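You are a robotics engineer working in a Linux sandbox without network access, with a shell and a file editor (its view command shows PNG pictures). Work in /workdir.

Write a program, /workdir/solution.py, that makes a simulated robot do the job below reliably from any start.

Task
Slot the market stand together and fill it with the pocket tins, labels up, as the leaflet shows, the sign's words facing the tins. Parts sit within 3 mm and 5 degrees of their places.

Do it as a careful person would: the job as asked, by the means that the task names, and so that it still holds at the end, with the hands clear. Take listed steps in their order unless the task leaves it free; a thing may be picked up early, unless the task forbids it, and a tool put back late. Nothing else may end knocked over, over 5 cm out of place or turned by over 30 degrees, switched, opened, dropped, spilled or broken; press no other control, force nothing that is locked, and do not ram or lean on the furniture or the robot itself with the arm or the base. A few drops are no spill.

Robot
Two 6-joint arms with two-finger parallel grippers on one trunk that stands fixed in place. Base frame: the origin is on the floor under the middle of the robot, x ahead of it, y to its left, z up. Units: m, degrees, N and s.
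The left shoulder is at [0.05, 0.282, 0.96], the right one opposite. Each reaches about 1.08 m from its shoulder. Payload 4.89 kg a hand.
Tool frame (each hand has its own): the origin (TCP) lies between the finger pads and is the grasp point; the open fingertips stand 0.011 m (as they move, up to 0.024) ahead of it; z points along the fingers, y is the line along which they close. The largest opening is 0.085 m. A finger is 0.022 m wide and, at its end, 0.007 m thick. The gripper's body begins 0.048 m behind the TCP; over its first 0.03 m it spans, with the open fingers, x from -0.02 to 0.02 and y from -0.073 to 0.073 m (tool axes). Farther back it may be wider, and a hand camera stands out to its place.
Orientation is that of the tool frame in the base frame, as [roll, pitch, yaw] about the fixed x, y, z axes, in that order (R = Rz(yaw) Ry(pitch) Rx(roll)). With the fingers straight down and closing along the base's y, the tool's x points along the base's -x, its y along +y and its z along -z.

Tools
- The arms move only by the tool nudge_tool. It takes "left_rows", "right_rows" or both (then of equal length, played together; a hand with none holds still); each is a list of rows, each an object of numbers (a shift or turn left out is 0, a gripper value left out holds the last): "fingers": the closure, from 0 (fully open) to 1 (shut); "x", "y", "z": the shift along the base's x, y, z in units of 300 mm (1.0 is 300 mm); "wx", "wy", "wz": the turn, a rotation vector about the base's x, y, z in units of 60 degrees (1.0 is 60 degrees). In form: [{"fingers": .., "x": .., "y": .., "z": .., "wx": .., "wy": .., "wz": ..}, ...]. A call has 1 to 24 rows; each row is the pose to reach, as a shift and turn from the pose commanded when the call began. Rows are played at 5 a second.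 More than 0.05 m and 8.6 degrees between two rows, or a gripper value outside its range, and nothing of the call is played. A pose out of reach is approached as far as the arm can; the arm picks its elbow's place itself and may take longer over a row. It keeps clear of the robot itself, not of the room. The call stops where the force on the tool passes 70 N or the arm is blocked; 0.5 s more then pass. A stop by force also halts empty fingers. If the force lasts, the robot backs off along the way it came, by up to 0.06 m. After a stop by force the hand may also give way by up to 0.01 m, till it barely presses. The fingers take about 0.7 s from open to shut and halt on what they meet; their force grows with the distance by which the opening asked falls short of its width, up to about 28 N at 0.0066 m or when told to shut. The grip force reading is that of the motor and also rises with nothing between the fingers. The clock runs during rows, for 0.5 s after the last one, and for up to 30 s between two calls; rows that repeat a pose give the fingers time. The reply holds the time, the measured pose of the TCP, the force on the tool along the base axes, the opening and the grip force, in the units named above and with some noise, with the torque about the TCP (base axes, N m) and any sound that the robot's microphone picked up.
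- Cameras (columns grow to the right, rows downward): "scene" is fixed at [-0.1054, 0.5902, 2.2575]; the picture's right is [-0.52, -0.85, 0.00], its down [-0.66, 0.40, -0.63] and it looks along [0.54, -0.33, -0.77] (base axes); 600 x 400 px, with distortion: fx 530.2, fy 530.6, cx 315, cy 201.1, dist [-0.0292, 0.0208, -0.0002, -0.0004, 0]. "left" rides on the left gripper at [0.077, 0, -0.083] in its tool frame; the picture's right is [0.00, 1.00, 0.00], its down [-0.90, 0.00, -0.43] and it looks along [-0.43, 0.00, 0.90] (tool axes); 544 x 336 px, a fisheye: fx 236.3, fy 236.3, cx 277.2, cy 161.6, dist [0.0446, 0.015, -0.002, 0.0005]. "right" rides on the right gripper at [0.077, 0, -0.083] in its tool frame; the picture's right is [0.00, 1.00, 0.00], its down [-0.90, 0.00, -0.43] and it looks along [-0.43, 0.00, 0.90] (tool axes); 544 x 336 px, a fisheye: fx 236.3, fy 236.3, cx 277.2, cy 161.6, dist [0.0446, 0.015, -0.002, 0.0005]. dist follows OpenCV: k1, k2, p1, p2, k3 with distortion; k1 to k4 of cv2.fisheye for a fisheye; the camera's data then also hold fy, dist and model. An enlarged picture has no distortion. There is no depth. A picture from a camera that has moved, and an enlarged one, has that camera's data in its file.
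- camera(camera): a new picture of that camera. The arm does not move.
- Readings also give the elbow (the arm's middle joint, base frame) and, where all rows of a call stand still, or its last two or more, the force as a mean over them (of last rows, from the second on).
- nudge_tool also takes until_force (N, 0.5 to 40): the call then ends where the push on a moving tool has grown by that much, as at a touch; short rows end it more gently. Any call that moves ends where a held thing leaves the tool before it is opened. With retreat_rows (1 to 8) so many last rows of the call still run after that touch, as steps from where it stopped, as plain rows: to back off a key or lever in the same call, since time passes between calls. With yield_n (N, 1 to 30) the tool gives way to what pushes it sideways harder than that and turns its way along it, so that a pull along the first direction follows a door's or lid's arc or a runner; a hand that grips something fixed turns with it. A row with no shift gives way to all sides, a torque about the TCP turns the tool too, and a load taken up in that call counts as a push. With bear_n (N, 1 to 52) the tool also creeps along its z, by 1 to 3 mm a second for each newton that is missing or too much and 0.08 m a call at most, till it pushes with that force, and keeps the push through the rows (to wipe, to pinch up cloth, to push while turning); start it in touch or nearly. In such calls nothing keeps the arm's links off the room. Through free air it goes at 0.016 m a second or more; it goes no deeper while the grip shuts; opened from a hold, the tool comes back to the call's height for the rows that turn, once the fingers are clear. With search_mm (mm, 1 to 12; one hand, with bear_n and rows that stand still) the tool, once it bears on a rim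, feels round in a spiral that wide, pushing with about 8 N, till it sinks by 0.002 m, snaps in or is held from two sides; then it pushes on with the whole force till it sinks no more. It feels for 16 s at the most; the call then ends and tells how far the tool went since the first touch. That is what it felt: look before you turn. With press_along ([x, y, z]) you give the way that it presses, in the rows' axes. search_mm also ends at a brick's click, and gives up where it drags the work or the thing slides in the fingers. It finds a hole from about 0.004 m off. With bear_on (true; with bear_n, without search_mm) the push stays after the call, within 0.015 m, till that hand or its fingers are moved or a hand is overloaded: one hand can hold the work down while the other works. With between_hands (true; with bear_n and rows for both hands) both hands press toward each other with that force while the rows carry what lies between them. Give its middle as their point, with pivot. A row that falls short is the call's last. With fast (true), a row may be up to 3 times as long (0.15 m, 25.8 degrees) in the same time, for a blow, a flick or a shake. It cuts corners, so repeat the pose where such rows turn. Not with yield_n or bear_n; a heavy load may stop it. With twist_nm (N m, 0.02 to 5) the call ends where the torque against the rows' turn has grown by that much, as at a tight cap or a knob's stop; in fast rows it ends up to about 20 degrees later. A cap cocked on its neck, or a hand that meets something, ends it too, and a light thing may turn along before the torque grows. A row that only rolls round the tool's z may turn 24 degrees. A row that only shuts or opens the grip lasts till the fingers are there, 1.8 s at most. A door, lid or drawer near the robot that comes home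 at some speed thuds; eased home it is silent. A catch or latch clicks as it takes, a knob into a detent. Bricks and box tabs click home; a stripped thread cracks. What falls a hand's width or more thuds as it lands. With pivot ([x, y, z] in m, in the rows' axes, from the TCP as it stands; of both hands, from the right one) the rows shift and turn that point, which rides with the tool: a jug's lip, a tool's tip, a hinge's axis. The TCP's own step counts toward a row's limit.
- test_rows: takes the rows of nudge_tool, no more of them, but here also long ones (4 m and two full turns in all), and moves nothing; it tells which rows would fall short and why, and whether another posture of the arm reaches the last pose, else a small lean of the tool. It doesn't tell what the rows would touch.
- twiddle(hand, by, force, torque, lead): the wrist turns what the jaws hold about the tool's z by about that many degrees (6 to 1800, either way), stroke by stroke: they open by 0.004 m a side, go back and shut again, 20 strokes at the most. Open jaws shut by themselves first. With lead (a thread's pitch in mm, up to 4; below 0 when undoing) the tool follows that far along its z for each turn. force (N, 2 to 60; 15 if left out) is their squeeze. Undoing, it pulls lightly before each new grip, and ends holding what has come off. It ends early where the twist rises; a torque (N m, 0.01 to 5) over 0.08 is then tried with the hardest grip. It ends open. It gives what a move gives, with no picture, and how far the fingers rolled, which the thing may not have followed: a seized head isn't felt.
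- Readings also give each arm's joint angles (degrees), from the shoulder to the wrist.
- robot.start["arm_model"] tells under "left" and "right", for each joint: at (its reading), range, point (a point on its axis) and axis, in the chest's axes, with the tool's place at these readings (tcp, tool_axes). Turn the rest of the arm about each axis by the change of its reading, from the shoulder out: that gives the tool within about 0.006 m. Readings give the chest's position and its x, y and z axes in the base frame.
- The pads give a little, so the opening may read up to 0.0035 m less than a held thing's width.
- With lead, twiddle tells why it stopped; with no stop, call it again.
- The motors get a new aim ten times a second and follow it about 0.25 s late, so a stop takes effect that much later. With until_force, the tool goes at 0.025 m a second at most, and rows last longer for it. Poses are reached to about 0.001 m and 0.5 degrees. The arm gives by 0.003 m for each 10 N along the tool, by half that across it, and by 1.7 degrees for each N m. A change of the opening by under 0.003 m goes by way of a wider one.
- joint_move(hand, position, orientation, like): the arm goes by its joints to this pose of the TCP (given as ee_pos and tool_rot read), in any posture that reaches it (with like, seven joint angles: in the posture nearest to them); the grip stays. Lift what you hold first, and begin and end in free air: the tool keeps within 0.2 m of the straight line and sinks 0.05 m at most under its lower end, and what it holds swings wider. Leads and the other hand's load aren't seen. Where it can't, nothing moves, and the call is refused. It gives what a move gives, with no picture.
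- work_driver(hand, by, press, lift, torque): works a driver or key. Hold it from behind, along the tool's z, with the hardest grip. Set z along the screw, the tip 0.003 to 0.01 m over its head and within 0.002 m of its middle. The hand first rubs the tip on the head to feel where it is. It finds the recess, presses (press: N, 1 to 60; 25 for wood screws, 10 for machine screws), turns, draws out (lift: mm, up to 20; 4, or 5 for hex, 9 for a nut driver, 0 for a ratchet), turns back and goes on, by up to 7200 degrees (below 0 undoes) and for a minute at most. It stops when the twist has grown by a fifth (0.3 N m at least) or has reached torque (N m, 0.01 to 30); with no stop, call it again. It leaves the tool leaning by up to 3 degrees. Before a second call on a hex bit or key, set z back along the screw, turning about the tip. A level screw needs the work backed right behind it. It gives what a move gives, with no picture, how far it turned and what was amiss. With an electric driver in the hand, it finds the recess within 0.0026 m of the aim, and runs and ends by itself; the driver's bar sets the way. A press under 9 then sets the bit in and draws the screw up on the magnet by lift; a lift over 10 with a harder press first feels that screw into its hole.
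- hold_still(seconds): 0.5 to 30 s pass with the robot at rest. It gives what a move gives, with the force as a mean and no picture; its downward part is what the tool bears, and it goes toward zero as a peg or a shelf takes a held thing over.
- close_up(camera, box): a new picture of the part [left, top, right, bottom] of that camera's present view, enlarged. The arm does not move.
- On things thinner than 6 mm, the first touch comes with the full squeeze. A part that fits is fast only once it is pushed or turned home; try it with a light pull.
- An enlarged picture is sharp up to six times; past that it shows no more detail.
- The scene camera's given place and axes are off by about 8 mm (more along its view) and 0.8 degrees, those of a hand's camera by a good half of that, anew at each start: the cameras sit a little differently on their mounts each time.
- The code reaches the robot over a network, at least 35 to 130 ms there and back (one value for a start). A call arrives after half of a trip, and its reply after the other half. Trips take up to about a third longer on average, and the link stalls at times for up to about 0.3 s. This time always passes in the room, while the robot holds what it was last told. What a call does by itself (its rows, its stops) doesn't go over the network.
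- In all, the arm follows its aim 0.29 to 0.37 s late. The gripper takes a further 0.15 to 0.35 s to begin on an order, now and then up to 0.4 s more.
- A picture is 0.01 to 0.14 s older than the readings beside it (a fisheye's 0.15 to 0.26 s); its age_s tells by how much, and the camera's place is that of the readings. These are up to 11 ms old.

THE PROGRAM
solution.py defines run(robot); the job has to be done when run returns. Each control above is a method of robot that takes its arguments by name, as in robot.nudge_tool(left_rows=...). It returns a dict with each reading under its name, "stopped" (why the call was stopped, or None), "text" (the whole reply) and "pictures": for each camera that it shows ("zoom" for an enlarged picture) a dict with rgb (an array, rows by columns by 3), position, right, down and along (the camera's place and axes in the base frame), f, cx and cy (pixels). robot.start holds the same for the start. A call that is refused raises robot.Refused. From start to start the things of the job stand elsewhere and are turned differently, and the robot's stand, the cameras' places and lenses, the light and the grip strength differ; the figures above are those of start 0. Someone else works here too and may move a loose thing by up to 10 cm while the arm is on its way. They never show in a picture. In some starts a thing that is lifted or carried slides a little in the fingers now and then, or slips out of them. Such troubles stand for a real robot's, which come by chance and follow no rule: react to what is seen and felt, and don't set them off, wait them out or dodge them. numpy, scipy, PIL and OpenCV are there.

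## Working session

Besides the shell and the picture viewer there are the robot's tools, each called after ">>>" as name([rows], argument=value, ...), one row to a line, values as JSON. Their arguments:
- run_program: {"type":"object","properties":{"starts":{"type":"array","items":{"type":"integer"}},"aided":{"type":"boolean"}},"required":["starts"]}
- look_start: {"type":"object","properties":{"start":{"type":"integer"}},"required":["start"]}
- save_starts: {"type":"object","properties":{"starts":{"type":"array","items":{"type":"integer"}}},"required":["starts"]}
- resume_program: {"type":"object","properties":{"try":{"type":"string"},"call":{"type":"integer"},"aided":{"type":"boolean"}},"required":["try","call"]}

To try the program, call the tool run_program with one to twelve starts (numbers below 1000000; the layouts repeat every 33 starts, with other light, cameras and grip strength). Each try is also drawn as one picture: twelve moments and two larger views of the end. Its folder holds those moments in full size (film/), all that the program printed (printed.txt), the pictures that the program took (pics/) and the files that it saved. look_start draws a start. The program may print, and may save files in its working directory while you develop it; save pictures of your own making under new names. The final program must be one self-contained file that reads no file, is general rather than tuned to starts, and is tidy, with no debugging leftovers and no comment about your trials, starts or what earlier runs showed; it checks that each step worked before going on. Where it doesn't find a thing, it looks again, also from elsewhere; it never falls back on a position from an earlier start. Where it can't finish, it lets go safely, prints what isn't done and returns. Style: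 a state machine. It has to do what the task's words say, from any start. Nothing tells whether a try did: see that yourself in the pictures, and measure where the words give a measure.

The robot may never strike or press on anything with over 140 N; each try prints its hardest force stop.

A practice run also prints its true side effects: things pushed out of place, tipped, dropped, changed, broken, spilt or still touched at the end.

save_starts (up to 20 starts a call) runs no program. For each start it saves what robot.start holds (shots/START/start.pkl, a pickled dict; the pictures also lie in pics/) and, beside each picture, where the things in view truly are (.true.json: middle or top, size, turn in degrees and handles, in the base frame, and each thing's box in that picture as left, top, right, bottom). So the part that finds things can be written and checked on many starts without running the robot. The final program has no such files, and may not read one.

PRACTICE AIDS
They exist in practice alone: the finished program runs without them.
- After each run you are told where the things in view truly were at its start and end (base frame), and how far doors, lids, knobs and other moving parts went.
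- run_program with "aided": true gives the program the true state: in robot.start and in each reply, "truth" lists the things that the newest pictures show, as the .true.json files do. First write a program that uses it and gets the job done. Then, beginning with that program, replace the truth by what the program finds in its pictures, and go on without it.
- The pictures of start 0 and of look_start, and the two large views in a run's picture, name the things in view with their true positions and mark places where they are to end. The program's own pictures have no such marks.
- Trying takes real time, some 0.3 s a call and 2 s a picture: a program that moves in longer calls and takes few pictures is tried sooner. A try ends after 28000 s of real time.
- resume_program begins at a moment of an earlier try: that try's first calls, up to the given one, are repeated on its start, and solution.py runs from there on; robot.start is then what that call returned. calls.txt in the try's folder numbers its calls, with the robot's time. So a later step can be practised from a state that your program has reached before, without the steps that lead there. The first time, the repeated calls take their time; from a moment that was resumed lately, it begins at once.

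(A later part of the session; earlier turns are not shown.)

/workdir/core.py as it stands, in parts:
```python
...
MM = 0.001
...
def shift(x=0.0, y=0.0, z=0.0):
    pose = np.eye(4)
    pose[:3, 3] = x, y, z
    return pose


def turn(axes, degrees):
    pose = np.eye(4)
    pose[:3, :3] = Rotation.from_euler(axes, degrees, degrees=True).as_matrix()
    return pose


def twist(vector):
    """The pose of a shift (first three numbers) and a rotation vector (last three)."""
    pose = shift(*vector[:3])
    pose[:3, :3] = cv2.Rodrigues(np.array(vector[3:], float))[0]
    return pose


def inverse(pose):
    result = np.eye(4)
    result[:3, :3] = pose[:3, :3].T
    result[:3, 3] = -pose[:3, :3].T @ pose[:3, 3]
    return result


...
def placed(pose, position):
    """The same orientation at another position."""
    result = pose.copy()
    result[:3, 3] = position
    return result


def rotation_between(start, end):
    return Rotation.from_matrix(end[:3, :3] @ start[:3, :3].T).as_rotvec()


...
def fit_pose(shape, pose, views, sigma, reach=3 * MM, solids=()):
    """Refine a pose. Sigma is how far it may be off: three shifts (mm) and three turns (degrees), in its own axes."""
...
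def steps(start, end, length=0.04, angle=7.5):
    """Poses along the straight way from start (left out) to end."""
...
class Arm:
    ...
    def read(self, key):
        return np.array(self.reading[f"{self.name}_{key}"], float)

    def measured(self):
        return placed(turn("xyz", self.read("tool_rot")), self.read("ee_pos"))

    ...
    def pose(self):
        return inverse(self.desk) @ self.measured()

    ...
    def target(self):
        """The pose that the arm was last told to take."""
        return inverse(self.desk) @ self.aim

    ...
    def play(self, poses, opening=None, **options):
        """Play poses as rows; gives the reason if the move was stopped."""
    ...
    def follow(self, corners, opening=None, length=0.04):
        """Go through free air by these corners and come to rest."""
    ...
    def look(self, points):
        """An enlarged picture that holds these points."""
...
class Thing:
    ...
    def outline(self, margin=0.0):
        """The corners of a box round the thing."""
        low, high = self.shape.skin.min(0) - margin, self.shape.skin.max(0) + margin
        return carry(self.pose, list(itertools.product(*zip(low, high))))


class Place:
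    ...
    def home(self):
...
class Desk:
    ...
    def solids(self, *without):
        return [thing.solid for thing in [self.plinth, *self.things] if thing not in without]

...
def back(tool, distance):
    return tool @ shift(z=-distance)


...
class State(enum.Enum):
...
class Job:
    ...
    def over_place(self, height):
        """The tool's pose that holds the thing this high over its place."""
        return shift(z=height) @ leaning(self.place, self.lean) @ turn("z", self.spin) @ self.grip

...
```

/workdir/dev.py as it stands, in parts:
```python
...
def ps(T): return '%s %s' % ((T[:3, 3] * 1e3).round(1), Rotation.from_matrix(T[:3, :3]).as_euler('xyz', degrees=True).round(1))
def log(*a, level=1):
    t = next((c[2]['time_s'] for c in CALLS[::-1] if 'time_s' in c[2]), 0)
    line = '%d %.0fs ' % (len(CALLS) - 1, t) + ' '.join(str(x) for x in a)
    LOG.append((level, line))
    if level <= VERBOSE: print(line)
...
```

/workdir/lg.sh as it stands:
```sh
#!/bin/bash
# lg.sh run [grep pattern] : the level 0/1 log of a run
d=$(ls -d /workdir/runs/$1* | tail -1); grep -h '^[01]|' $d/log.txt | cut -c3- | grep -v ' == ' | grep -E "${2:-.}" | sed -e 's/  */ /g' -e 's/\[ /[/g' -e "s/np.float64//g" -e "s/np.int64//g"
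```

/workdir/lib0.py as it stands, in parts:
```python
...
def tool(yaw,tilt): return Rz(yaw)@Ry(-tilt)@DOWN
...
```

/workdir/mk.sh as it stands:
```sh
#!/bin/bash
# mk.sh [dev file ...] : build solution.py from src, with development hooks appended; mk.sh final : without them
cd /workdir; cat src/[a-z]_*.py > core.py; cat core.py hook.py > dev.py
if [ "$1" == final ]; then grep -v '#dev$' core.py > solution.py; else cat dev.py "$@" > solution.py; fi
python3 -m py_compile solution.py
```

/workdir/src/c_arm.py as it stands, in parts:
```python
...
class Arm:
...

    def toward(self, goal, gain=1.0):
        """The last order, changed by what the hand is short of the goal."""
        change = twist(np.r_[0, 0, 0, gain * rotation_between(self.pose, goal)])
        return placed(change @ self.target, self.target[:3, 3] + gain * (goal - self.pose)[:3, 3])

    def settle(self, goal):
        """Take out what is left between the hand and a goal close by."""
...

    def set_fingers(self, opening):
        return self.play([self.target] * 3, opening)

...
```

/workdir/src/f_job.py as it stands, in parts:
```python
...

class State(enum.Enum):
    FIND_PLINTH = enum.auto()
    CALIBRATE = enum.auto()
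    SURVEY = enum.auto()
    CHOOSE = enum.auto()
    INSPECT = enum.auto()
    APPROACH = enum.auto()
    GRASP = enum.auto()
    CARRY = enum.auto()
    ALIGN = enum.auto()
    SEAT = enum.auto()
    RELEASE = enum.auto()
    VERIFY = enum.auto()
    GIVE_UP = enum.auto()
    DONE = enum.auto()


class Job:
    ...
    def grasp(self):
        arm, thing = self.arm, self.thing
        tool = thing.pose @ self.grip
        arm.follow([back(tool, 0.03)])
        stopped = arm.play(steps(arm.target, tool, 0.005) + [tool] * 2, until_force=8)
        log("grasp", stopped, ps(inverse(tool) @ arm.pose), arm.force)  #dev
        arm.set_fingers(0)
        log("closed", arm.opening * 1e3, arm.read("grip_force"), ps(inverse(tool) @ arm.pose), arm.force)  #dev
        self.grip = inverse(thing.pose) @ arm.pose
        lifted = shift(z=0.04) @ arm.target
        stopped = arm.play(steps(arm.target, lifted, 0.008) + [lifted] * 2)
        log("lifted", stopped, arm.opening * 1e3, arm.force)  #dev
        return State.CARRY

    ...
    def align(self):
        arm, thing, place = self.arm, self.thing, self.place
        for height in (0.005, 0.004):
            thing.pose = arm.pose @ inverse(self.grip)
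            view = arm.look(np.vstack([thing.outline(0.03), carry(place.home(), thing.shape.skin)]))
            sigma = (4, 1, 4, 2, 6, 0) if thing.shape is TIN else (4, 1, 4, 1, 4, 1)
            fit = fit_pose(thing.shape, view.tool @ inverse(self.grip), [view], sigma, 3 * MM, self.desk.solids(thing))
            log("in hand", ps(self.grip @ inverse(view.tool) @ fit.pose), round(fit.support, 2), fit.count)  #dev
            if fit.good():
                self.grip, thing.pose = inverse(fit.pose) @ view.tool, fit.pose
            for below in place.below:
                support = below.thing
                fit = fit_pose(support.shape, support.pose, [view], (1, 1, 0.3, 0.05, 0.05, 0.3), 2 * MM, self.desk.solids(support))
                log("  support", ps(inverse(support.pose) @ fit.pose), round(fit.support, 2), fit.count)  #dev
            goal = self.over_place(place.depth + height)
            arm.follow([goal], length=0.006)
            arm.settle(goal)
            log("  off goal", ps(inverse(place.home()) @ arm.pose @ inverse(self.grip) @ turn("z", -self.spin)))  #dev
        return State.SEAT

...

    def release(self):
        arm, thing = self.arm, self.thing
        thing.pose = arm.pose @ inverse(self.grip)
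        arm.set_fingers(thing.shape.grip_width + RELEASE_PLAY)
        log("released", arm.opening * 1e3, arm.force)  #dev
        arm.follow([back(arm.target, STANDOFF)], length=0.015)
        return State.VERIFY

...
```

>>> run_program(starts=[0])

```text
start 0: the program ran to its end; ended at 224 s after 131 calls; force stops 0; side effects: none; picture: runs/011_start0/film.png
truly, at the start (base frame, m): stand plinth middle [0.838, 0.002, 0.751], turned -90.0 degrees; stepped side middle [0.837, -0.368, 0.825], turned -90.0 degrees; stepped side middle [0.837, -0.42, 0.825], turned -90.0 degrees; tin shelf middle [0.831, 0.391, 0.762], turned -2.0 degrees; calendula pocket tin middle [0.659, -0.327, 0.749], turned 8.0 degrees; calendula pocket tin middle [0.65, -0.254, 0.749], turned -79.0 degrees; calendula pocket tin middle [0.913, -0.19, 0.758], turned -16.0 degrees; tin shelf middle [0.827, 0.313, 0.762], turned -2.0 degrees; comfrey pocket tin middle [0.729, -0.168, 0.758], turned 1.0 degrees; comfrey pocket tin middle [0.808, -0.184, 0.758], turned 25.0 degrees; comfrey pocket tin middle [0.913, -0.25, 0.758], turned 84.0 degrees; tin shelf middle [0.824, 0.235, 0.762], turned -2.0 degrees; lavender pocket tin middle [0.661, 0.027, 0.749], turned -20.0 degrees; lavender pocket tin middle [0.759, -0.297, 0.758], turned 113.0 degrees; lavender pocket tin middle [0.913, -0.31, 0.758], turned -176.0 degrees; green sign middle [0.821, 0.165, 0.78], turned -2.0 degrees
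truly, at the end (base frame, m): stand plinth middle [0.838, 0.002, 0.751], turned -90.0 degrees; stepped side middle [0.837, -0.368, 0.825], turned -90.0 degrees; stepped side middle [0.847, 0.1, 0.831], turned -90.0 degrees; tin shelf middle [0.831, 0.391, 0.762], turned -2.0 degrees; calendula pocket tin middle [0.659, -0.327, 0.749], turned 8.0 degrees; calendula pocket tin middle [0.65, -0.254, 0.749], turned -79.0 degrees; calendula pocket tin middle [0.913, -0.19, 0.758], turned -16.0 degrees; tin shelf middle [0.827, 0.313, 0.762], turned -2.0 degrees; comfrey pocket tin middle [0.729, -0.168, 0.758], turned 1.0 degrees; comfrey pocket tin middle [0.808, -0.184, 0.758], turned 25.0 degrees; comfrey pocket tin middle [0.913, -0.25, 0.758], turned 84.0 degrees; tin shelf middle [0.824, 0.235, 0.762], turned -2.0 degrees; lavender pocket tin middle [0.661, 0.027, 0.749], turned -20.0 degrees; lavender pocket tin middle [0.759, -0.297, 0.758], turned 113.0 degrees; lavender pocket tin middle [0.913, -0.31, 0.758], turned -176.0 degrees; green sign middle [0.821, 0.165, 0.78], turned -2.0 degrees
Not done
131 223s cpu 30 s
```

```bash
cd /workdir; ./lg.sh 011 | grep -v -E 'plinth|found'; grep settle runs/011*/log.txt | head -24 | cut -c3- | sed 's/  */ /g'
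```

```text
11 29s left calibration [-3. 2.6 12. ] [0. -0.3 0.2] residual 0.20
11 29s left desk [837.7 2.2 763.3] [0. 0. -0.2]
20 48s right calibration [-1.7 -1.9 7.1] [-0.1 0.4 0.2] residual 0.15
20 48s right desk [839.7 0.7 763.2] [0. 0. 0.1]
29 68s left side cost 2.7 ('right', '[-1.7 -423.1 -12.8] [-0.7 -0. -0.5]', '[26. 0. 82.] [180. 30. 180.]')
32 75s inspect ('[-1.8 -422.3 -12.6] [0.2 -0.1 -0. ]', (0.84), (304))
34 77s approach [-2.2 -422.3 -12.7] [0.2 -0.1 0. ] [82. 92.] 524
36 81s grasp None [0.4 0.8 -0.4] [0. -0. -0.] [0.6 0.3 -0.2]
37 82s closed 9.299999999999999 28.2 [-0.3 0.4 -0. ] [-0.1 -0. -0. ] [0.8 1.1 0.6]
38 85s lifted None 9.299999999999999 [-0.1 -0.1 -0.7]
38 85s carry 0.3241482048959321 0 0 3
41 98s in hand [-0.3 -0.7 0.6] [0.5 -0.6 0.2] 0.88 99
41 98s support [-0.4 -0.7 -0.1] [0. 0. 0.] 0.99 71
46 105s off goal [-0.1 0. 17.2] [-0.1 0.4 0.1]
47 105s in hand [-0.2 -0.1 0.1] [-0.1 0.1 -0. ] 0.87 97
47 105s support [-0.1 -0.5 -0. ] [-0. 0. -0.] 1.0 64
52 112s off goal [-0.3 -0.1 15.9] [0.1 -0.2 0.1]
58 120s try 0 0 [0.1 -0.3 15.2] [0.1 -0.2 0.1] -> False [0.1 0.1 -0.5] [-0. -0.4 0. ] [-2.1 -0.8 2.6]
59 122s pressed [0.1 0.1 -0.9] [-0. -0.6 0. ] [-1.3 -1.7 7.7] [-10. -11. -2.]
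60 124s up None [-0.4 0.1 -1.2]
66 132s try 0 1 [0.6 0.4 14.6] [0.1 -0.2 0.1] -> True [0. 1.1 12.6] [-0.1 0.2 -0.1] [-2.3 -1.2 1.9]
67 133s up None [-0.1 0.6 -1.6]
73 141s try 0 -1 [0.5 -1.3 15.3] [0.1 0. -0. ] -> True [0.5 -1.3 13.3] [-0. -0.3 0. ] [-0.8 0.3 -0.1]
74 142s up None [0.7 -0.2 -0.8]
80 150s try 0 1.8 [0.8 1.7 15.3] [0.1 -0.1 -0.1] -> True [1.1 1.5 13.3] [0.1 -0.4 -0.1] [0.6 0.1 1.2]
81 151s up None [0.2 -0.8 -1. ]
87 159s try 0 -1.8 [-0.7 -2.2 14.6] [0.1 0.4 -0.1] -> True [0.5 -1.5 13.4] [0.1 -0.2 -0.1] [-0.5 -1. 0.1]
88 160s up None [-0.5 -1. -1.3]
94 169s try 1.2 0 [1.2 0.5 15.2] [0.1 -0.2 -0.1] -> False [-0.2 -0.3 -0.6] [0.1 -0.2 -0.1] [0.1 0.2 2.2]
95 171s up None [0.5 0.7 -0.7]
101 179s try -1.2 0 [-1.1 -0.5 16.1] [-0.1 0.5 -0.2] -> True [-0.6 0.2 5.8] [-0.1 0.3 -0. ] [0.2 -0.3 -0.8]
102 181s up None [-0.2 0.3 0.2]
106 187s try 2.2 0 [2.1 -0.3 14.8] [-0. 0. 0.] -> True [1.7 -0.3 2.1] [-0. -0.4 -0.1] [-1.7 0.2 0.8]
107 189s up None [-0.2 0. -2.1]
110 194s try -2.2 0 [-2.1 0.2 14.9] [0.1 0. -0.2] -> True [-1.9 0.6 3.7] [0.2 0. -0. ] [0.5 -0.5 -0.3]
111 195s up None [0.2 -0.1 -0.2]
117 204s try 0 0 [-0.6 0.4 15.3] [0.4 0.1 0.1] -> True [-1.1 0.3 3.8] [0.4 -0.1 0.1] [-0.7 -0.8 -0.6]
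118 205s pressed [-1. 0.3 3.8] [0.4 -0.1 0.1] [0.4 -0.1 4.2] [-2. -1. -1.]
119 207s up None [0.2 -0.1 -0.4]
126 217s bear [0.2 -0.1 3.3] [-0. -0.5 -0.1] [-1.6 -0.4 13.5] ['chest position: [-0.0003, 0.0, 0.96]', 'chest axes: [[1.0, 0.0, 0.0004], [0.0, 1.0, 0.0001], [-0.0004, -0.0001, 1.0]]']
127 219s released 15.5 [0. 0.2 -0.1]
131 223s verify [-4.2 0. 6.3] [0.3 4.1 0.2] [86. 80.] 451
131 223s cpu 30 s
42 100s settle [ 0.1 0.7 -0.5] [-0.2 -0.1 0.1]
43 101s settle [-0.4 -0.3 0.2] [ 0. 0.3 -0.3]
44 102s settle [ 1. -0.1 0.2] [ 0.1 -0.3 0.1]
45 104s settle [ 0.2 0.5 -0.6] [ 0.1 -0.2 0.1]
48 106s settle [ 0.3 0.4 -0.1] [ 0.1 -0.2 0.1]
49 108s settle [ 0. -0.5 0.5] [ 0.1 -0.2 0.1]
50 109s settle [-0.1 0.9 -0.8] [-0.1 0.5 -0.4]
51 110s settle [-0.6 -0.1 -0.1] [ 0.1 -0.2 0.1]
53 113s settle [ 0.1 0.9 -0.3] [ 0.1 -0.2 0.1]
54 114s settle [-0.4 -0.1 0.3] [ 0.1 -0.2 0.1]
55 115s settle [1.1 0.2 0. ] [-0.1 0.5 -0.4]
56 117s settle [ 0.5 -0.6 -0.3] [ 0.1 -0.2 0.1]
61 125s settle [-0.3 -1. -0.7] [ 0.1 -0.2 0.1]
62 126s settle [-0.2 0.9 0.2] [ 0.1 -0.2 0.1]
63 128s settle [-0.5 -0. 0.1] [-0.1 0.5 -0.4]
64 129s settle [ 0.3 -0.6 -0.2] [ 0.1 -0.2 0.1]
68 134s settle [ 0.4 -0.4 -0.4] [ 0.1 0. -0. ]
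69 136s settle [ 0. 1.2 -0.5] [ 0.1 0. -0. ]
70 137s settle [-0.3 -1.2 0.2] [ 0.1 0. -0. ]
71 138s settle [-0.5 0.1 -0.3] [ 0.1 0. -0. ]
75 143s settle [ 0.8 -0.8 -0.3] [ 0.2 0.1 -0. ]
76 145s settle [ 0.4 0.4 -0.5] [ 0.2 0.1 -0. ]
77 146s settle [ 0.4 0.7 -0.3] [-0.5 -0.1 0. ]
78 147s settle [-0.6 0.1 0.6] [ 0.1 -0.1 -0.1]
```

```bash
cd /workdir && cat > rs.py <<'E'
# rs.py run STATE [nth] : write resume.py for the nth entry into that state, and print the call number
import sys,pickle,glob,zlib,base64
d=sorted(glob.glob('/workdir/runs/%s*'%sys.argv[1]))[-1]; R=pickle.load(open(d+'/record.pkl','rb'))
S=[s for s in R['snaps'] if s[1]==sys.argv[2]]; s=S[int(sys.argv[3]) if len(sys.argv)>3 else 0]
open('/workdir/resume.py','w').write('RESUME=%r\n'%base64.b64encode(zlib.compress(s[2])))
print(d,'calls of entries',[x[0] for x in S],'->',s[0], 'resumed run' if R['resume'] else '')
E
python3 rs.py 011 SEAT; sed -n '50,54p' runs/011_start0/calls.txt
cat > exp2.py <<'E'
def rel(job): return ps(inverse(job.place.home()) @ job.arm.pose @ inverse(job.grip) @ turn("z", -job.spin))
def regrip(self):
    arm,thing=self.arm,self.thing; thing.pose=arm.pose@inverse(self.grip)
    view=arm.look(thing.outline(0.01)); 
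    fits=[fit_pose(thing.shape, view.tool@turn('y',a)@inverse(self.grip),[view],(4,1,4,1,4,1),4*MM,self.desk.solids(thing)) for a in (-4,0,4)]
    fit=max(fits,key=lambda f:f.count); log('   in hand',ps(self.grip@inverse(view.tool)@fit.pose),round(fit.support,2)); self.grip=inverse(fit.pose)@view.tool
def tail(arm): return arm.reading['text'].split('chest axes')[1].split('\n')[1:]
def seat(self):
    arm, place = self.arm, self.place
    for mode,dx, dy in [(m,*d) for m in 'sw' for d in [(0,1.5),(-1.5,-1.5),(2,0),(1,-2)]]:
        top = shift(dx*MM,dy*MM) @ self.over_place(place.depth+0.002)
        arm.follow([top]); a=rel(self)
        if mode=='s':
            arm.play([arm.target]*3,bear_n=10,search_mm=3,press_along=[0,0,-1]); log('search',dx,dy,a,'->',rel(self),arm.force,tail(arm)); arm.aim=arm.measured()
        else:
            t=arm.target; log('wiggle',dx,dy,a)
            for r in (1.2,2.4,2.4):
                rows=[shift(r*MM*np.cos(k*np.pi/4),r*MM*np.sin(k*np.pi/4))@t for k in range(9)]+[t]
                arm.play(rows,bear_n=3,press_along=[0,0,-1]); log('  ',r,rel(self),arm.force,arm.read('ft_torque')*100,tail(arm))
                arm.aim[2,3]=arm.measured()[2,3]; t=arm.target
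                if (arm.pose@inverse(self.grip))[2,3]<-0.010: break
        up=shift(z=self.over_place(place.depth+0.006)[2,3]-arm.target[2,3])@arm.target
        s=arm.play(steps(arm.target,up,0.003)+[up]*2); log('  up',(arm.pose-arm.target)[:3,3]*1e3,arm.force); regrip(self)
    return State.DONE
Job.seat=seat
E
./mk.sh resume.py exp2.py
```

```text
/workdir/runs/011_start0 calls of entries [52] -> 52 
50 108.9 s nudge_tool
51 110.2 s nudge_tool
52 111.5 s nudge_tool
53 112.8 s nudge_tool
54 114.0 s nudge_tool
```

>>> resume_program(try="011_start0", call=52)

```text
start 0: the program ran to its end; ended at 210 s after 39 calls; force stops 0; side effects: stand side1 is still touched; picture: runs/012_start0/film.png
truly, at the start (base frame, m): stand plinth middle [0.838, 0.002, 0.751], turned -90.0 degrees; stepped side middle [0.837, -0.368, 0.825], turned -90.0 degrees; stepped side middle [0.837, -0.42, 0.825], turned -90.0 degrees; tin shelf middle [0.831, 0.391, 0.762], turned -2.0 degrees; calendula pocket tin middle [0.659, -0.327, 0.749], turned 8.0 degrees; calendula pocket tin middle [0.65, -0.254, 0.749], turned -79.0 degrees; calendula pocket tin middle [0.913, -0.19, 0.758], turned -16.0 degrees; tin shelf middle [0.827, 0.313, 0.762], turned -2.0 degrees; comfrey pocket tin middle [0.729, -0.168, 0.758], turned 1.0 degrees; comfrey pocket tin middle [0.808, -0.184, 0.758], turned 25.0 degrees; comfrey pocket tin middle [0.913, -0.25, 0.758], turned 84.0 degrees; tin shelf middle [0.824, 0.235, 0.762], turned -2.0 degrees; lavender pocket tin middle [0.661, 0.027, 0.749], turned -20.0 degrees; lavender pocket tin middle [0.759, -0.297, 0.758], turned 113.0 degrees; lavender pocket tin middle [0.913, -0.31, 0.758], turned -176.0 degrees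; green sign middle [0.821, 0.165, 0.78], turned -2.0 degrees
truly, at the end (base frame, m): stand plinth middle [0.838, 0.003, 0.751], turned -90.0 degrees; stepped side middle [0.837, -0.368, 0.825], turned -90.0 degrees; stepped side middle [0.847, 0.096, 0.842], turned -90.0 degrees; tin shelf middle [0.831, 0.391, 0.762], turned -2.0 degrees; calendula pocket tin middle [0.659, -0.327, 0.749], turned 8.0 degrees; calendula pocket tin middle [0.65, -0.254, 0.749], turned -79.0 degrees; calendula pocket tin middle [0.913, -0.19, 0.758], turned -16.0 degrees; tin shelf middle [0.827, 0.313, 0.762], turned -2.0 degrees; comfrey pocket tin middle [0.729, -0.168, 0.758], turned 1.0 degrees; comfrey pocket tin middle [0.808, -0.184, 0.758], turned 25.0 degrees; comfrey pocket tin middle [0.913, -0.25, 0.758], turned 84.0 degrees; tin shelf middle [0.824, 0.235, 0.762], turned -2.0 degrees; lavender pocket tin middle [0.661, 0.027, 0.749], turned -20.0 degrees; lavender pocket tin middle [0.759, -0.297, 0.758], turned 113.0 degrees; lavender pocket tin middle [0.913, -0.31, 0.758], turned -176.0 degrees; green sign middle [0.821, 0.165, 0.78], turned -2.0 degrees
39 209s cpu 2 s
```

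```bash
cd /workdir; ls runs | tail -2; ./lg.sh 012
```

```text
011_start0
012_start0
2 130s search 0 1.5 [-0.6 2.8 14. ] [0.2 0.1 0.2] -> [2.4 0. 6.5] [0.9 -2.2 0.6] [2.5 1.8 7.1] []
3 131s up [-0.1 -0.4 -5.6] [0.2 0.8 -1.6]
4 131s in hand [3.7 0.2 -0.9] [0. -2.4 -0.2] 0.91
6 145s search -1.5 -1.5 [0.5 -0.9 11.3] [-0.4 -0.2 -0.3] -> [-2.8 1.7 8.5] [-2.5 0.7 -0.3] [-0.3 -0.1 1.1] ['stopped in row 3 (right hand): it sank and bears again, or is held from two sides; the commanded pose is now the measured one']
7 147s up [0.6 -0.2 -0.3] [-0.1 -0.3 -0.1]
8 147s in hand [5.8 -0.4 -2.4] [-0.4 -5.1 -0.1] 0.89
10 154s search 2 0 [2.2 -0.7 14.9] [-0.2 0. 0.2] -> [1.2 1. -1.5] [-0.9 -0.6 -0.7] [-0.4 0. 1.8] ['stopped in row 3 (right hand): it sank and bears again, or is held from two sides; the commanded pose is now the measured one']
11 157s up [0.3 0.5 -0.2] [0. 0.5 -0.7]
12 157s in hand [-0.5 -0.4 0.4] [-0.3 0.4 0.2] 0.9
14 164s search 1 -2 [1.1 -2.5 12.5] [-0.1 -0.3 -0. ] -> [0.9 1. 2.1] [0.1 -0.8 -0.6] [0.4 -1.3 1.2] ['stopped in row 3 (right hand): it sank and bears again, or is held from two sides; the commanded pose is now the measured one']
15 167s up [0.7 -0.4 -1. ] [0.1 -0.2 -0.8]
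16 167s in hand [-5.1 -0.2 3.7] [-0.1 4.7 0. ] 0.93
17 168s wiggle 0 1.5 [-0.2 0.8 12.7] [-0.1 0.4 0. ]
18 171s 1.2 [-0.3 0.5 5.5] [-0.2 0.4 -0.1] [2. -1. -0.7] [-6. -3. -7.] []
19 174s 2.4 [0.3 0.8 -0.3] [0.1 0.3 0.1] [-0.1 0. 1.6] [-6. -11. -7.] []
20 176s up [0.8 -1.1 -1. ] [-0. -0.2 -0.4]
21 176s in hand [0.2 0.1 -0.2] [-0. -0.2 -0.3] 0.91
22 178s wiggle -1.5 -1.5 [-2.7 -2.1 13.8] [0.2 0.3 -0. ]
23 180s 1.2 [-1.8 -3.2 12.9] [0.2 -0. -0. ] [-0.4 0. 1.4] [1. -17. -1.] []
24 183s 2.4 [-1.9 -3.5 12.9] [0.1 0.2 -0.1] [0.5 -0.4 3.4] [-7. 3. 1.] []
25 186s 2.4 [-1.7 -3.3 12.8] [0.1 0.1 -0.1] [1.5 -0.8 1.9] [-4. -10. -1.] []
26 187s up [0.3 -2.3 -1.3] [0.4 0.1 -1.3]
27 187s in hand [0.4 0.1 -0.3] [0.3 -0.4 0.2] 0.93
28 189s wiggle 2 0 [1.3 -2.7 13.2] [0.1 0.1 0.2]
29 191s 1.2 [1.4 -2.8 13. ] [0.2 0.1 0.1] [1.4 -1.1 2.3] [-4. -22. -1.] []
30 194s 2.4 [2. -3.1 12.9] [0.1 0.2 0. ] [2.1 -0.4 3.1] [-4. 9. 2.] []
31 197s 2.4 [2.1 -3.2 12.9] [0.1 0.1 0. ] [0.9 -0.2 2.3] [-1. -11. 0.] []
32 198s up [-0.3 -3.1 -0.8] [0.3 0.7 -0.9]
33 198s in hand [0.4 -0. -0.2] [-0.1 -0.4 0. ] 0.95
34 200s wiggle 1 -2 [0. -4.7 13.8] [-0.1 0.5 0.1]
35 202s 1.2 [0.8 -4.8 13. ] [0.1 0.1 0. ] [-1. 1. 2.1] [1. -23. 6.] []
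36 205s 2.4 [0.5 -4.8 13.1] [0. 0.3 -0. ] [1.3 0.1 3.7] [-5. 10. 2.] []
37 208s 2.4 [0.3 -4.5 13.2] [0. 0.4 -0. ] [0.6 -1.4 0.6] [-5. -11. -3.] []
38 209s up [0.4 -2.8 -1.4] [-0.4 -0.3 -0.8]
39 209s in hand [0.4 -0. -0.1] [-0. -0.4 -0. ] 0.92
39 209s cpu 2 s
```

```bash
cd /workdir && python3 - <<'E'
import re
p='src/c_arm.py'; s=open(p).read()
a=s.index("    def toward(self"); b=s.index("    def set_fingers")
s=s[:a]+'''    def creep(self, *corners):
        """A short, slow move, after which the order held is checked against where the hand is."""
        self.follow(corners, length=0.006)
        change = twist(np.r_[0, 0, 0, 0.3 * rotation_between(self.aim, self.measured())])
        self.aim = placed(change @ self.aim, (0.7 * self.aim + 0.3 * self.measured())[:3, 3])

    def feel(self, goal, force, length):
        """Move toward a goal until something resists; tells whether something did."""
        return self.play(steps(self.target, goal, length, 1) + [goal], until_force=force)

'''+s[b:]
open(p,'w').write(s)
p='src/f_job.py'; s=open(p).read()
s=s.replace('''            arm.follow([goal], length=0.006)
            arm.settle(goal)
''','''            arm.creep(goal)
''')
s=s.replace('''        arm.follow([back(tool, 0.03)])
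        stopped = arm.play(steps(arm.target, tool, 0.005) + [tool] * 2, until_force=8)
''','''        arm.creep(back(tool, 0.03))
        stopped = arm.feel(tool, 6, 0.004)
''')
s=s.replace('''            log("in hand", ps(self.grip @ inverse(view.tool) @ fit.pose), round(fit.support, 2), fit.count)  #dev
''','''            log("in hand", ps(self.grip @ inverse(view.tool) @ fit.pose), round(fit.support, 2), fit.count, "pads", (inverse(view.tool) @ fit.pose @ shift(*self.grip[:3, 3]))[1, 3].round(4), (inverse(view.tool) @ fit.pose)[1, [0, 2]] * 57.3)  #dev
''')
a=s.index("    def seat(self)"); b=s.index("    def release")
s=s[:a]+'''    def seat(self):
        arm, place = self.arm, self.place
        height = place.depth + 2 * MM
        for x, y in PECKS:
            aside = shift(x * MM, y * MM)
            arm.creep(placed(arm.target, [*arm.target[:2, 3], self.over_place(height)[2, 3]]), aside @ self.over_place(height))
            stopped = arm.feel(aside @ self.over_place(-2.5 * MM), 4, 1.2 * MM)
            left = (arm.pose - self.over_place(0))[2, 3]
            log("peck", x, y, bool(stopped), (arm.pose - self.over_place(0))[:3, 3] * 1e3, np.degrees(rotation_between(self.over_place(0), arm.pose)), arm.force)  #dev
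            if left < 1.5 * MM:
                break
            height = left + 2.5 * MM
        return State.RELEASE

'''+s[b:]
s=s.replace('''class State(enum.Enum):''','''PECKS = [(0, 0), (0, 0)] + [(r * np.cos(a), r * np.sin(a)) for r, n in ((0.8, 4), (1.3, 6), (2.0, 8))
                            for a in np.pi / 2 + 2 * np.pi * np.arange(n) * (n // 2 + 1 - n % 4 // 2 * 3) / n]


class State(enum.Enum):''')
s=s.replace('''PECKS = [(0, 0), (0, 0)] + [(r * np.cos(a), r * np.sin(a)) for r, n in ((0.8, 4), (1.3, 6), (2.0, 8))
                            for a in np.pi / 2 + 2 * np.pi * np.arange(n) * (n // 2 + 1 - n % 4 // 2 * 3) / n]
''','''PECKS = [(0, 0)] + [(radius * x, radius * y) for radius in (0.7, 1.4, 2.1) for x, y in
                    ((0, 1), (0, -1), (1, 0), (-1, 0), (0.8, 0.6), (-0.8, -0.6), (0.8, -0.6), (-0.8, 0.6))]
''')
s=s.replace('log("peck", x, y,','log("peck", round(x, 1), round(y, 1),')
open(p,'w').write(s)
E
./mk.sh
```

```text
(no output)
```

>>> run_program(starts=[0,14])

```text
start 0: the program ran to its end; ended at 323 s after 147 calls; force stops 0; side effects: stand tin orange0 is still touched; picture: runs/013_start0/film.png
truly, at the start (base frame, m): stand plinth middle [0.838, 0.002, 0.751], turned -90.0 degrees; stepped side middle [0.837, -0.368, 0.825], turned -90.0 degrees; stepped side middle [0.837, -0.42, 0.825], turned -90.0 degrees; tin shelf middle [0.831, 0.391, 0.762], turned -2.0 degrees; calendula pocket tin middle [0.659, -0.327, 0.749], turned 8.0 degrees; calendula pocket tin middle [0.65, -0.254, 0.749], turned -79.0 degrees; calendula pocket tin middle [0.913, -0.19, 0.758], turned -16.0 degrees; tin shelf middle [0.827, 0.313, 0.762], turned -2.0 degrees; comfrey pocket tin middle [0.729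, -0.168, 0.758], turned 1.0 degrees; comfrey pocket tin middle [0.808, -0.184, 0.758], turned 25.0 degrees; comfrey pocket tin middle [0.913, -0.25, 0.758], turned 84.0 degrees; tin shelf middle [0.824, 0.235, 0.762], turned -2.0 degrees; lavender pocket tin middle [0.661, 0.027, 0.749], turned -20.0 degrees; lavender pocket tin middle [0.759, -0.297, 0.758], turned 113.0 degrees; lavender pocket tin middle [0.913, -0.31, 0.758], turned -176.0 degrees; green sign middle [0.821, 0.165, 0.78], turned -2.0 degrees
truly, at the end (base frame, m): stand plinth middle [0.838, 0.002, 0.751], turned -90.0 degrees; stepped side middle [0.845, -0.096, 0.824], turned -90.0 degrees; stepped side middle [0.845, 0.1, 0.824], turned -90.0 degrees; tin shelf middle [0.774, 0.002, 0.787], turned -90.0 degrees; calendula pocket tin middle [0.659, -0.327, 0.789], turned 9.0 degrees; calendula pocket tin middle [0.65, -0.254, 0.749], turned -79.0 degrees; calendula pocket tin middle [0.913, -0.19, 0.758], turned -16.0 degrees; tin shelf middle [0.832, 0.001, 0.817], turned -90.0 degrees; comfrey pocket tin middle [0.729, -0.168, 0.758], turned 1.0 degrees; comfrey pocket tin middle [0.808, -0.184, 0.758], turned 25.0 degrees; comfrey pocket tin middle [0.913, -0.25, 0.758], turned 84.0 degrees; tin shelf middle [0.89, 0.002, 0.847], turned -90.0 degrees; lavender pocket tin middle [0.661, 0.027, 0.749], turned -20.0 degrees; lavender pocket tin middle [0.759, -0.297, 0.758], turned 113.0 degrees; lavender pocket tin middle [0.913, -0.31, 0.758], turned -176.0 degrees; green sign middle [0.821, 0.165, 0.78], turned -2.0 degrees
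Not done
147 323s cpu 74 s

start 14: the program ran to its end; ended at 378 s after 203 calls; force stops 0; side effects: none; picture: runs/013_start14/film.png
truly, at the start (base frame, m): stand plinth middle [0.629, -0.556, 0.751], turned -135.0 degrees; stepped side middle [0.364, -0.824, 0.825], turned -135.0 degrees; stepped side middle [0.327, -0.861, 0.825], turned -135.0 degrees; tin shelf middle [0.894, -0.271, 0.762], turned -44.0 degrees; calendula pocket tin middle [0.445, -0.738, 0.758], turned -135.0 degrees; calendula pocket tin middle [0.279, -0.691, 0.754], turned 10.0 degrees; calendula pocket tin middle [0.474, -0.688, 0.758], turned -55.0 degrees; tin shelf middle [0.841, -0.328, 0.762], turned -44.0 degrees; comfrey pocket tin middle [0.31, -0.61, 0.749], turned -151.0 degrees; comfrey pocket tin middle [0.384, -0.538, 0.749], turned 170.0 degrees; comfrey pocket tin middle [0.501, -0.794, 0.758], turned 39.0 degrees; tin shelf middle [0.787, -0.384, 0.762], turned -44.0 degrees; lavender pocket tin middle [0.445, -0.613, 0.758], turned 177.0 degrees; lavender pocket tin middle [0.379, -0.649, 0.758], turned 131.0 degrees; lavender pocket tin middle [0.459, -0.837, 0.758], turned 139.0 degrees; green sign middle [0.738, -0.435, 0.78], turned -44.0 degrees
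truly, at the end (base frame, m): stand plinth middle [0.629, -0.556, 0.751], turned -135.0 degrees; stepped side middle [0.703, -0.491, 0.824], turned -135.0 degrees; stepped side middle [0.565, -0.63, 0.824], turned -135.0 degrees; tin shelf middle [0.584, -0.51, 0.787], turned 45.0 degrees; calendula pocket tin middle [0.445, -0.738, 0.758], turned -135.0 degrees; calendula pocket tin middle [0.541, -0.553, 0.797], turned -155.0 degrees; calendula pocket tin middle [0.474, -0.688, 0.758], turned -55.0 degrees; tin shelf middle [0.625, -0.551, 0.817], turned 45.0 degrees; comfrey pocket tin middle [0.31, -0.61, 0.749], turned -151.0 degrees; comfrey pocket tin middle [0.384, -0.538, 0.749], turned 170.0 degrees; comfrey pocket tin middle [0.501, -0.794, 0.758], turned 39.0 degrees; tin shelf middle [0.666, -0.592, 0.847], turned 45.0 degrees; lavender pocket tin middle [0.445, -0.613, 0.758], turned 177.0 degrees; lavender pocket tin middle [0.379, -0.649, 0.758], turned 131.0 degrees; lavender pocket tin middle [0.459, -0.837, 0.758], turned 139.0 degrees; green sign middle [0.738, -0.435, 0.78], turned -44.0 degrees
Not done
203 378s cpu 51 s
```

```bash
cd /workdir; ./lg.sh 013_start0 | grep -v -E 'plinth|found|closed|lifted|released|off goal|inspect|calibration'
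```

```text
11 29s left desk [837.7 2. 762.5] [0. 0. -0.4]
20 49s right desk [839.7 0.8 763.3] [0. 0. 0.]
29 68s left side cost 2.7 ('right', '[-1.1 -422.4 -12.9] [-0.2 -0. -0.1]', '[26. 0. 82.] [-180. 30. -180.]')
34 78s approach [-1.5 -422.2 -13.3] [0. 0. -0.1] [83. 91.] 549
36 82s grasp None [0.2 0.4 -0.5] [-0.1 0.2 0. ] [0. 0.6 -0.2]
38 86s carry 0.32541903955702994 0 0 3
41 99s in hand [-0.1 -0.5 1.4] [0.5 -0.8 0.1] 0.9 100 pads -0.0011 [0. -0.4]
41 99s support [-0.2 -0.7 0. ] [-0. 0. -0.] 0.97 71
43 101s in hand [-0. -0.1 0.1] [-0. 0. -0.] 0.91 101 pads -0.0 [0. -0.4]
43 101s support [-0.4 -0.5 -0. ] [-0. 0. -0.] 0.97 68
46 106s peck 0 0 True [0.7 -0. 13.4] [-0. 0.3 -0. ] [0.4 -0.3 -1.3]
48 109s peck 0.0 0.7 True [-0.1 1.1 11.2] [-0.4 -0. -0.1] [-0.5 -0.4 -0.2]
50 115s peck 0.0 -0.7 False [-0.7 -0.2 -0.6] [0.1 -0.4 -0.1] [-0.5 -0.1 1.5]
55 120s verify [0.1 0.2 -1.1] [0.3 0. 0.1] [84. 74.] 457
55 120s right side cost 0.3 ('right', '[-1.1 -369.9 -12.7] [0.2 -0. 0.1]', '[26. 0. 82.] [180. 15. 180.]')
59 126s approach [-0.7 -370.1 -12.8] [0.1 -0.2 -0. ] [80. 87.] 517
61 131s grasp None [-0.3 0. -0.9] [-0. -0.3 0.2] [-0.4 0.1 0.4]
63 135s carry 0.21785283242701725 0 0 3
65 139s in hand [-0.6 -0.7 0.9] [0.5 -0.4 -0. ] 0.91 120 pads -0.0015 [0.1 -0.5]
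65 139s support [-0.4 -0.1 -0. ] [0. 0. -0.1] 0.95 54
67 141s in hand [-0.3 -0. -0.2] [-0. 0.3 0. ] 0.93 125 pads 0.0 [0.1 -0.4]
67 141s support [-0.5 -0.3 -0.1] [-0. 0. 0.1] 0.98 48
70 148s peck 0 0 True [-0.2 -0.1 -1. ] [0.1 -0.1 -0.1] [-0.1 -0.9 0.2]
75 154s verify [0.7 0.2 -1.6] [0.3 -0.4 0.1] [87. 73.] 453
75 154s lowest shelf cost 3.3 ('left', '[-9. 389.2 -4.5] [0. -0. -2.4]', '[-0. 0. 17.4] [-180. 5. -180.]')
80 180s approach [-10.1 389.6 -4.8] [0.1 -0.1 -2.4] [96. 98.] 467
82 185s grasp None [-0.8 2. 0.1] [0.1 -0.2 -0.1] [0.5 -0.6 0.3]
84 189s carry 0.5990494060417544 0 0 3
87 196s in hand [-0.1 2.4 -0.6] [-0.2 0. -0.3] 0.94 137 pads 0.0025 [-0.3 -0. ]
87 196s support [0.1 0.2 -0. ] [-0. -0. 0.] 0.72 21
87 196s support [0.5 0.4 -0.1] [-0. 0. -0.] 0.79 15
89 198s in hand [0. 0. 0.1] [-0. -0. 0.] 0.96 140 pads 0.0 [-0.3 -0. ]
89 198s support [0.2 0.1 0. ] [-0. -0. 0.] 0.88 21
89 198s support [0.2 0. -0. ] [-0. 0. -0.] 0.0 7
92 205s peck 0 0 False [0.3 0.2 -0.6] [-0.1 -0.1 0.1] [-0.7 0.4 3.2]
97 212s verify [-0.4 -0.4 -0.4] [0.6 -0. 0.1] [97. 91.] 422
97 212s middle shelf cost 3.1 ('left', '[-12.3 311.4 -4.5] [0. -0. -2.4]', '[0. 0. 17.4] [180. 5. 180.]')
101 228s approach [-12.8 311.7 -4.6] [-0. -0. -2.4] [93. 93.] 449
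103 232s grasp None [-0.3 0.5 -0.2] [0.1 -0.2 0.1] [0.3 -0.6 0.6]
105 237s carry 0.6198863284082647 0 0 3
108 244s in hand [-0.1 1.1 -0.7] [-0. -0.1 -0.2] 0.93 137 pads 0.0011 [-0.1 0.1]
108 244s support [0.1 0.9 -0.2] [-0. -0. 0.1] 0.84 52
108 244s support [0.4 0.7 -0.1] [-0. 0. 0.] 0.64 14
110 246s in hand [-0. 0. 0.1] [0. -0. -0.] 0.95 141 pads 0.0 [-0.1 0. ]
110 246s support [0.1 0.6 -0.2] [-0. -0. 0.1] 0.85 44
110 246s support [0.1 0. -0. ] [-0. 0. 0.] 0.0 3
113 253s peck 0 0 True [0.5 0.3 -0.8] [-0.2 -0.1 0.2] [-0.6 0.6 1.2]
118 260s verify [-0.1 -0.2 -0.4] [0.5 -0. 0.2] [96. 94.] 427
118 260s top shelf cost 11.2 ('left', '[-15.5 233.5 -4.5] [-0.1 -0. -2.5]', '[0. 0. 19.1] [180. 35. 180.]')
122 273s approach [-15.5 233.7 -4.8] [0.2 -0.1 -2.4] [96. 91.] 469
124 277s grasp None [-0.4 0.8 1.4] [0.1 0. 0.1] [-0.2 0.4 -0.2]
126 282s carry 0.8311868035664272 0 0 3
129 289s in hand [-0.1 1.2 -0.9] [0.1 -0.1 -0.1] 0.92 136 pads 0.0012 [0.1 -0.2]
129 289s support [0. 0. 0.] [0. 0. 0.] 0.0 0
129 289s support [0.8 0.4 -0.1] [-0. 0. 0.] 0.35 19
131 291s in hand [0.1 0.1 -0. ] [-0. -0. 0.] 0.91 134 pads 0.0001 [0.1 -0.2]
131 291s support [0. 0. 0.] [0. 0. 0.] 0.0 0
131 291s support [0.9 0.3 -0. ] [-0. 0. 0.] 0.42 25
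134 298s peck 0 0 False [0.8 1.2 -1.1] [-0.1 0.1 0. ] [0.2 0. 0.2]
139 305s verify [-0.8 0.1 -0.9] [0.2 -0.1 0. ] [82. 92.] 399
139 305s calendula tin 1 cost 0.1 ('left', '[-178.6 -330.7 -25.2] [-7.2 -2.6 0.2]', '[-1.4 1.4 29.4] [180. 10. 135.]')
143 314s approach [-177.2 -329.6 -21.9] [0.7 0.3 0. ] [100. 100.] 111
145 319s grasp None [0.2 -0.3 0. ] [-0.2 -0.2 0.3] [0.2 -0.2 0.3]
147 323s carry 0.05372039488269385 15 0 None
147 323s cpu 74 s
```

```bash
cd /workdir && ./lg.sh 013_start14 | grep -v -E 'plinth|found|lifted|released|off goal|calibration|support|closed|inspect|carry' | cut -c1-150; ls runs/013_start14/film
```

```text
11 32s right desk [627.8 -555.8 762.9] [0. 0. -45.2]
19 47s left side cost 1.8 ('right', '[3. -377.6 -12.3] [0.1 -0.1 0. ]', '[26. 0. 82.] [-180. 20. -180.]')
23 56s approach [3.4 -377.2 -13.2] [-0.1 0.1 -0.2] [84. 76.] 501
25 60s grasp None [-0.3 0.5 0.6] [-0.1 0.2 0.1] [0.8 0.2 0. ]
30 70s in hand [-0.7 1.1 -0.3] [0.2 -0.8 -0.3] 0.9 107 pads 0.0007 [-0.2 -0.1]
32 72s in hand [-0.1 0.2 0.1] [0.2 0. 0.1] 0.89 106 pads 0.0 [-0.1 -0.2]
35 77s peck 0 0 True [0.6 0.1 12.7] [-0.1 -0.2 -0. ] [-0.2 0.6 -0.2]
37 80s peck 0.0 0.7 True [0.1 0.2 12.5] [-0.1 -0.2 -0. ] [0.9 0.4 1.1]
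39 84s peck 0.0 -0.7 True [0.2 -0.5 12.3] [-0.1 -0.2 -0. ] [1.4 0.6 1.5]
41 87s peck 0.7 0.0 True [0.2 -0.1 12.1] [-0.1 -0.2 -0. ] [0.4 0.2 -0.1]
43 90s peck -0.7 0.0 True [-0.8 -0.1 12. ] [0.2 -0.4 -0.1] [0.1 0.3 0.6]
45 94s peck 0.6 0.4 True [-0. 0. 12.] [0.1 -0.5 -0.1] [0.1 -0.6 0.1]
47 97s peck -0.6 -0.4 True [-0.7 -0.1 12.4] [0.2 -0.2 -0. ] [1.2 -0.6 -0.2]
49 100s peck 0.6 -0.4 True [0.3 -0.8 12.1] [0.1 -0.5 -0. ] [0.1 0.6 2.3]
51 104s peck -0.6 0.4 True [-0.6 0.3 12.2] [-0. -0.4 -0.1] [-0.9 -0.1 0. ]
53 107s peck 0.0 1.4 True [-0.2 1.6 11. ] [-0.1 0.1 -0.1] [-0.5 -0.5 -1.3]
55 110s peck 0.0 -1.4 True [-0.7 -1.4 12.3] [0.3 -0.3 0.3] [-0.6 0.4 0.1]
57 114s peck 1.4 0.0 True [1.6 0.1 12.4] [0.2 -0.2 0.3] [-0.8 -0.4 0.4]
59 117s peck -1.4 0.0 True [-1.2 -0.6 12.2] [0.1 -0.4 0.3] [0.4 0.6 1.2]
61 121s peck 1.1 0.8 True [1.6 0.5 12.4] [0.1 -0.3 -0.2] [-0.4 -0.2 0.5]
63 124s peck -1.1 -0.8 True [-1.4 -0.3 12.2] [-0.3 -0.2 -0.2] [0.8 -0.8 1.2]
65 127s peck 1.1 -0.8 True [1. 0.1 12.2] [-0.3 -0.3 -0.2] [0.7 0.6 1.2]
67 133s peck -1.1 0.8 False [-1.3 1.2 -1.4] [0.2 -0. 0.1] [-1.1 1.1 2.1]
72 139s verify [0.4 0.3 -2.8] [0.1 -0.3 -0. ] [83. 83.] 475
72 139s right side cost 0.3 ('right', '[3.1 -430. -12.6] [-0.2 -0. -0.1]', '[26. 0. 82.] [-180. 15. -180.]')
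76 145s approach [2.9 -429.2 -13.1] [-0.2 -0. -0.2] [80. 87.] 512
78 150s grasp None [0.1 0.3 -0.4] [0. -0.2 0. ] [0.3 0.1 -0.4]
82 158s in hand [-0.6 0.7 0.1] [0.1 -0.4 -0.3] 0.81 108 pads 0.0005 [-0.3 -0. ]
84 160s in hand [0. 0.1 0.1] [0. -0. 0.1] 0.83 110 pads 0.0 [-0.2 -0.1]
87 166s peck 0 0 True [0. 0.6 3.7] [0.2 0.2 -0. ] [-0.5 0.6 0.4]
89 170s peck 0.0 0.7 False [-0.2 0.7 -1.4] [-0. -0.1 -0.1] [-0.2 0.9 1.3]
94 176s verify [1.4 0.2 -2.8] [-0. -0.4 -0.1] [83. 79.] 456
94 176s lowest shelf cost 2.2 ('right', '[-13.9 388.8 -4.4] [-0. -0.1 1.3]', '[0. 0. 16.5] [180. 0. 180.]')
98 185s approach [-15.1 388.8 -5.8] [0.3 -0.4 1.2] [97. 98.] 472
100 190s grasp None [0.4 0.2 -0.2] [-0.1 0.2 -0.2] [-1. 0.7 -0.5]
105 200s in hand [-0.4 0.5 0.6] [-0.1 0.2 0. ] 0.98 137 pads 0.0005 [-0.1 0.3]
107 202s in hand [0. 0. -0.] [-0. 0. 0.] 0.98 137 pads 0.0 [-0.1 0.4]
110 208s peck 0 0 True [-0.2 0.1 1.3] [0.2 0.1 0. ] [0.7 0.4 -0.5]
115 215s verify [-0. 1.2 1.2] [-0.1 -0. 0. ] [92. 93.] 447
115 215s middle shelf cost 3.0 ('right', '[-12.2 310.9 -4.5] [0. -0.1 1.2]', '[0. -0. 16.5] [180. 0. 180.]')
119 224s approach [-13. 311. -5.4] [0. -0.3 1.2] [97. 99.] 471
121 228s grasp None [0.6 -0.1 0.1] [0. -0.3 -0. ] [0.3 -0.3 -0.5]
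125 238s in hand [-0.6 0.4 0.4] [0.2 0.1 0.1] 0.96 135 pads 0.0003 [0. -0.3]
127 240s in hand [0. 0. 0.] [0. -0. 0.] 0.98 137 pads 0.0 [0. -0.3]
130 247s peck 0 0 True [-0.5 -0.3 0.9] [0.2 -0.3 0.1] [0.4 -0.2 0.2]
135 253s verify [0.2 1.2 0.5] [-0.1 -0.1 0.1] [96. 93.] 429
135 253s top shelf cost 6.0 ('right', '[-10.5 233. -4.5] [0.1 -0. 1.3]', '[-0. 0. 16.5] [-180. 0. -180.]')
139 263s approach [-11. 233. -5.8] [0.1 -0.3 1.2] [95. 99.] 469
141 267s grasp None [-0.4 -0.6 0. ] [0.4 -0.2 -0.2] [-0. 0.7 0.5]
146 277s in hand [-0.3 0.3 0.7] [0.2 0.2 0. ] 0.96 134 pads 0.0002 [-0.1 -0.3]
148 279s in hand [-0. 0. -0.1] [0.2 0. 0. ] 0.98 137 pads -0.0 [-0.1 -0.4]
151 286s peck 0 0 True [0.1 -0.1 0.6] [0.2 -0.2 0. ] [0.3 -0.3 1.2]
156 292s verify [0.6 0.8 0. ] [-0.1 -0. 0.1] [94. 94.] 427
156 292s calendula tin 1 cost 2.6 ('right', '[-150.7 -344.7 -22. ] [1.1 -12.3 -0.1]', '[3.8 1. 30.3] [180. 20. 15.]')
161 303s approach [-149.2 -343.5 -17.3] [-0.2 -16.6 -0.2] [100. 100.] 114
163 308s grasp None [0.1 0. 0.7] [0. 0. 0.3] [0.3 -0.4 0.5]
169 327s in hand [2.7 0.3 -0.6] [-1.2 -0.2 0. ] 0.74 42 pads -0.0002 [14.6 -1.1]
171 328s in hand [0.2 0.1 -1.2] [0.5 -2.3 -0. ] 0.58 33 pads -0.0001 [14.5 -1.2]
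174 334s peck 0 0 False [-0.1 -0.3 -2.3] [0.1 -0.3 -0.2] [0.2 0.1 0.7]
179 338s verify [0.7 0.6 -1.3] [0.2 -0.6 -0. ] [73. 79.] 73
179 338s calendula tin 2 cost inf False
187 351s calendula tin 2 cost inf False
195 364s calendula tin 2 cost inf False
203 378s calendula tin 2 cost inf False
203 378s cpu 51 s
00_0s.png
01_28s.png
02_60s.png
03_82s.png
04_100s.png
05_121s.png
06_152s.png
07_183s.png
08_221s.png
09_267s.png
10_337s.png
11_378s.png
```

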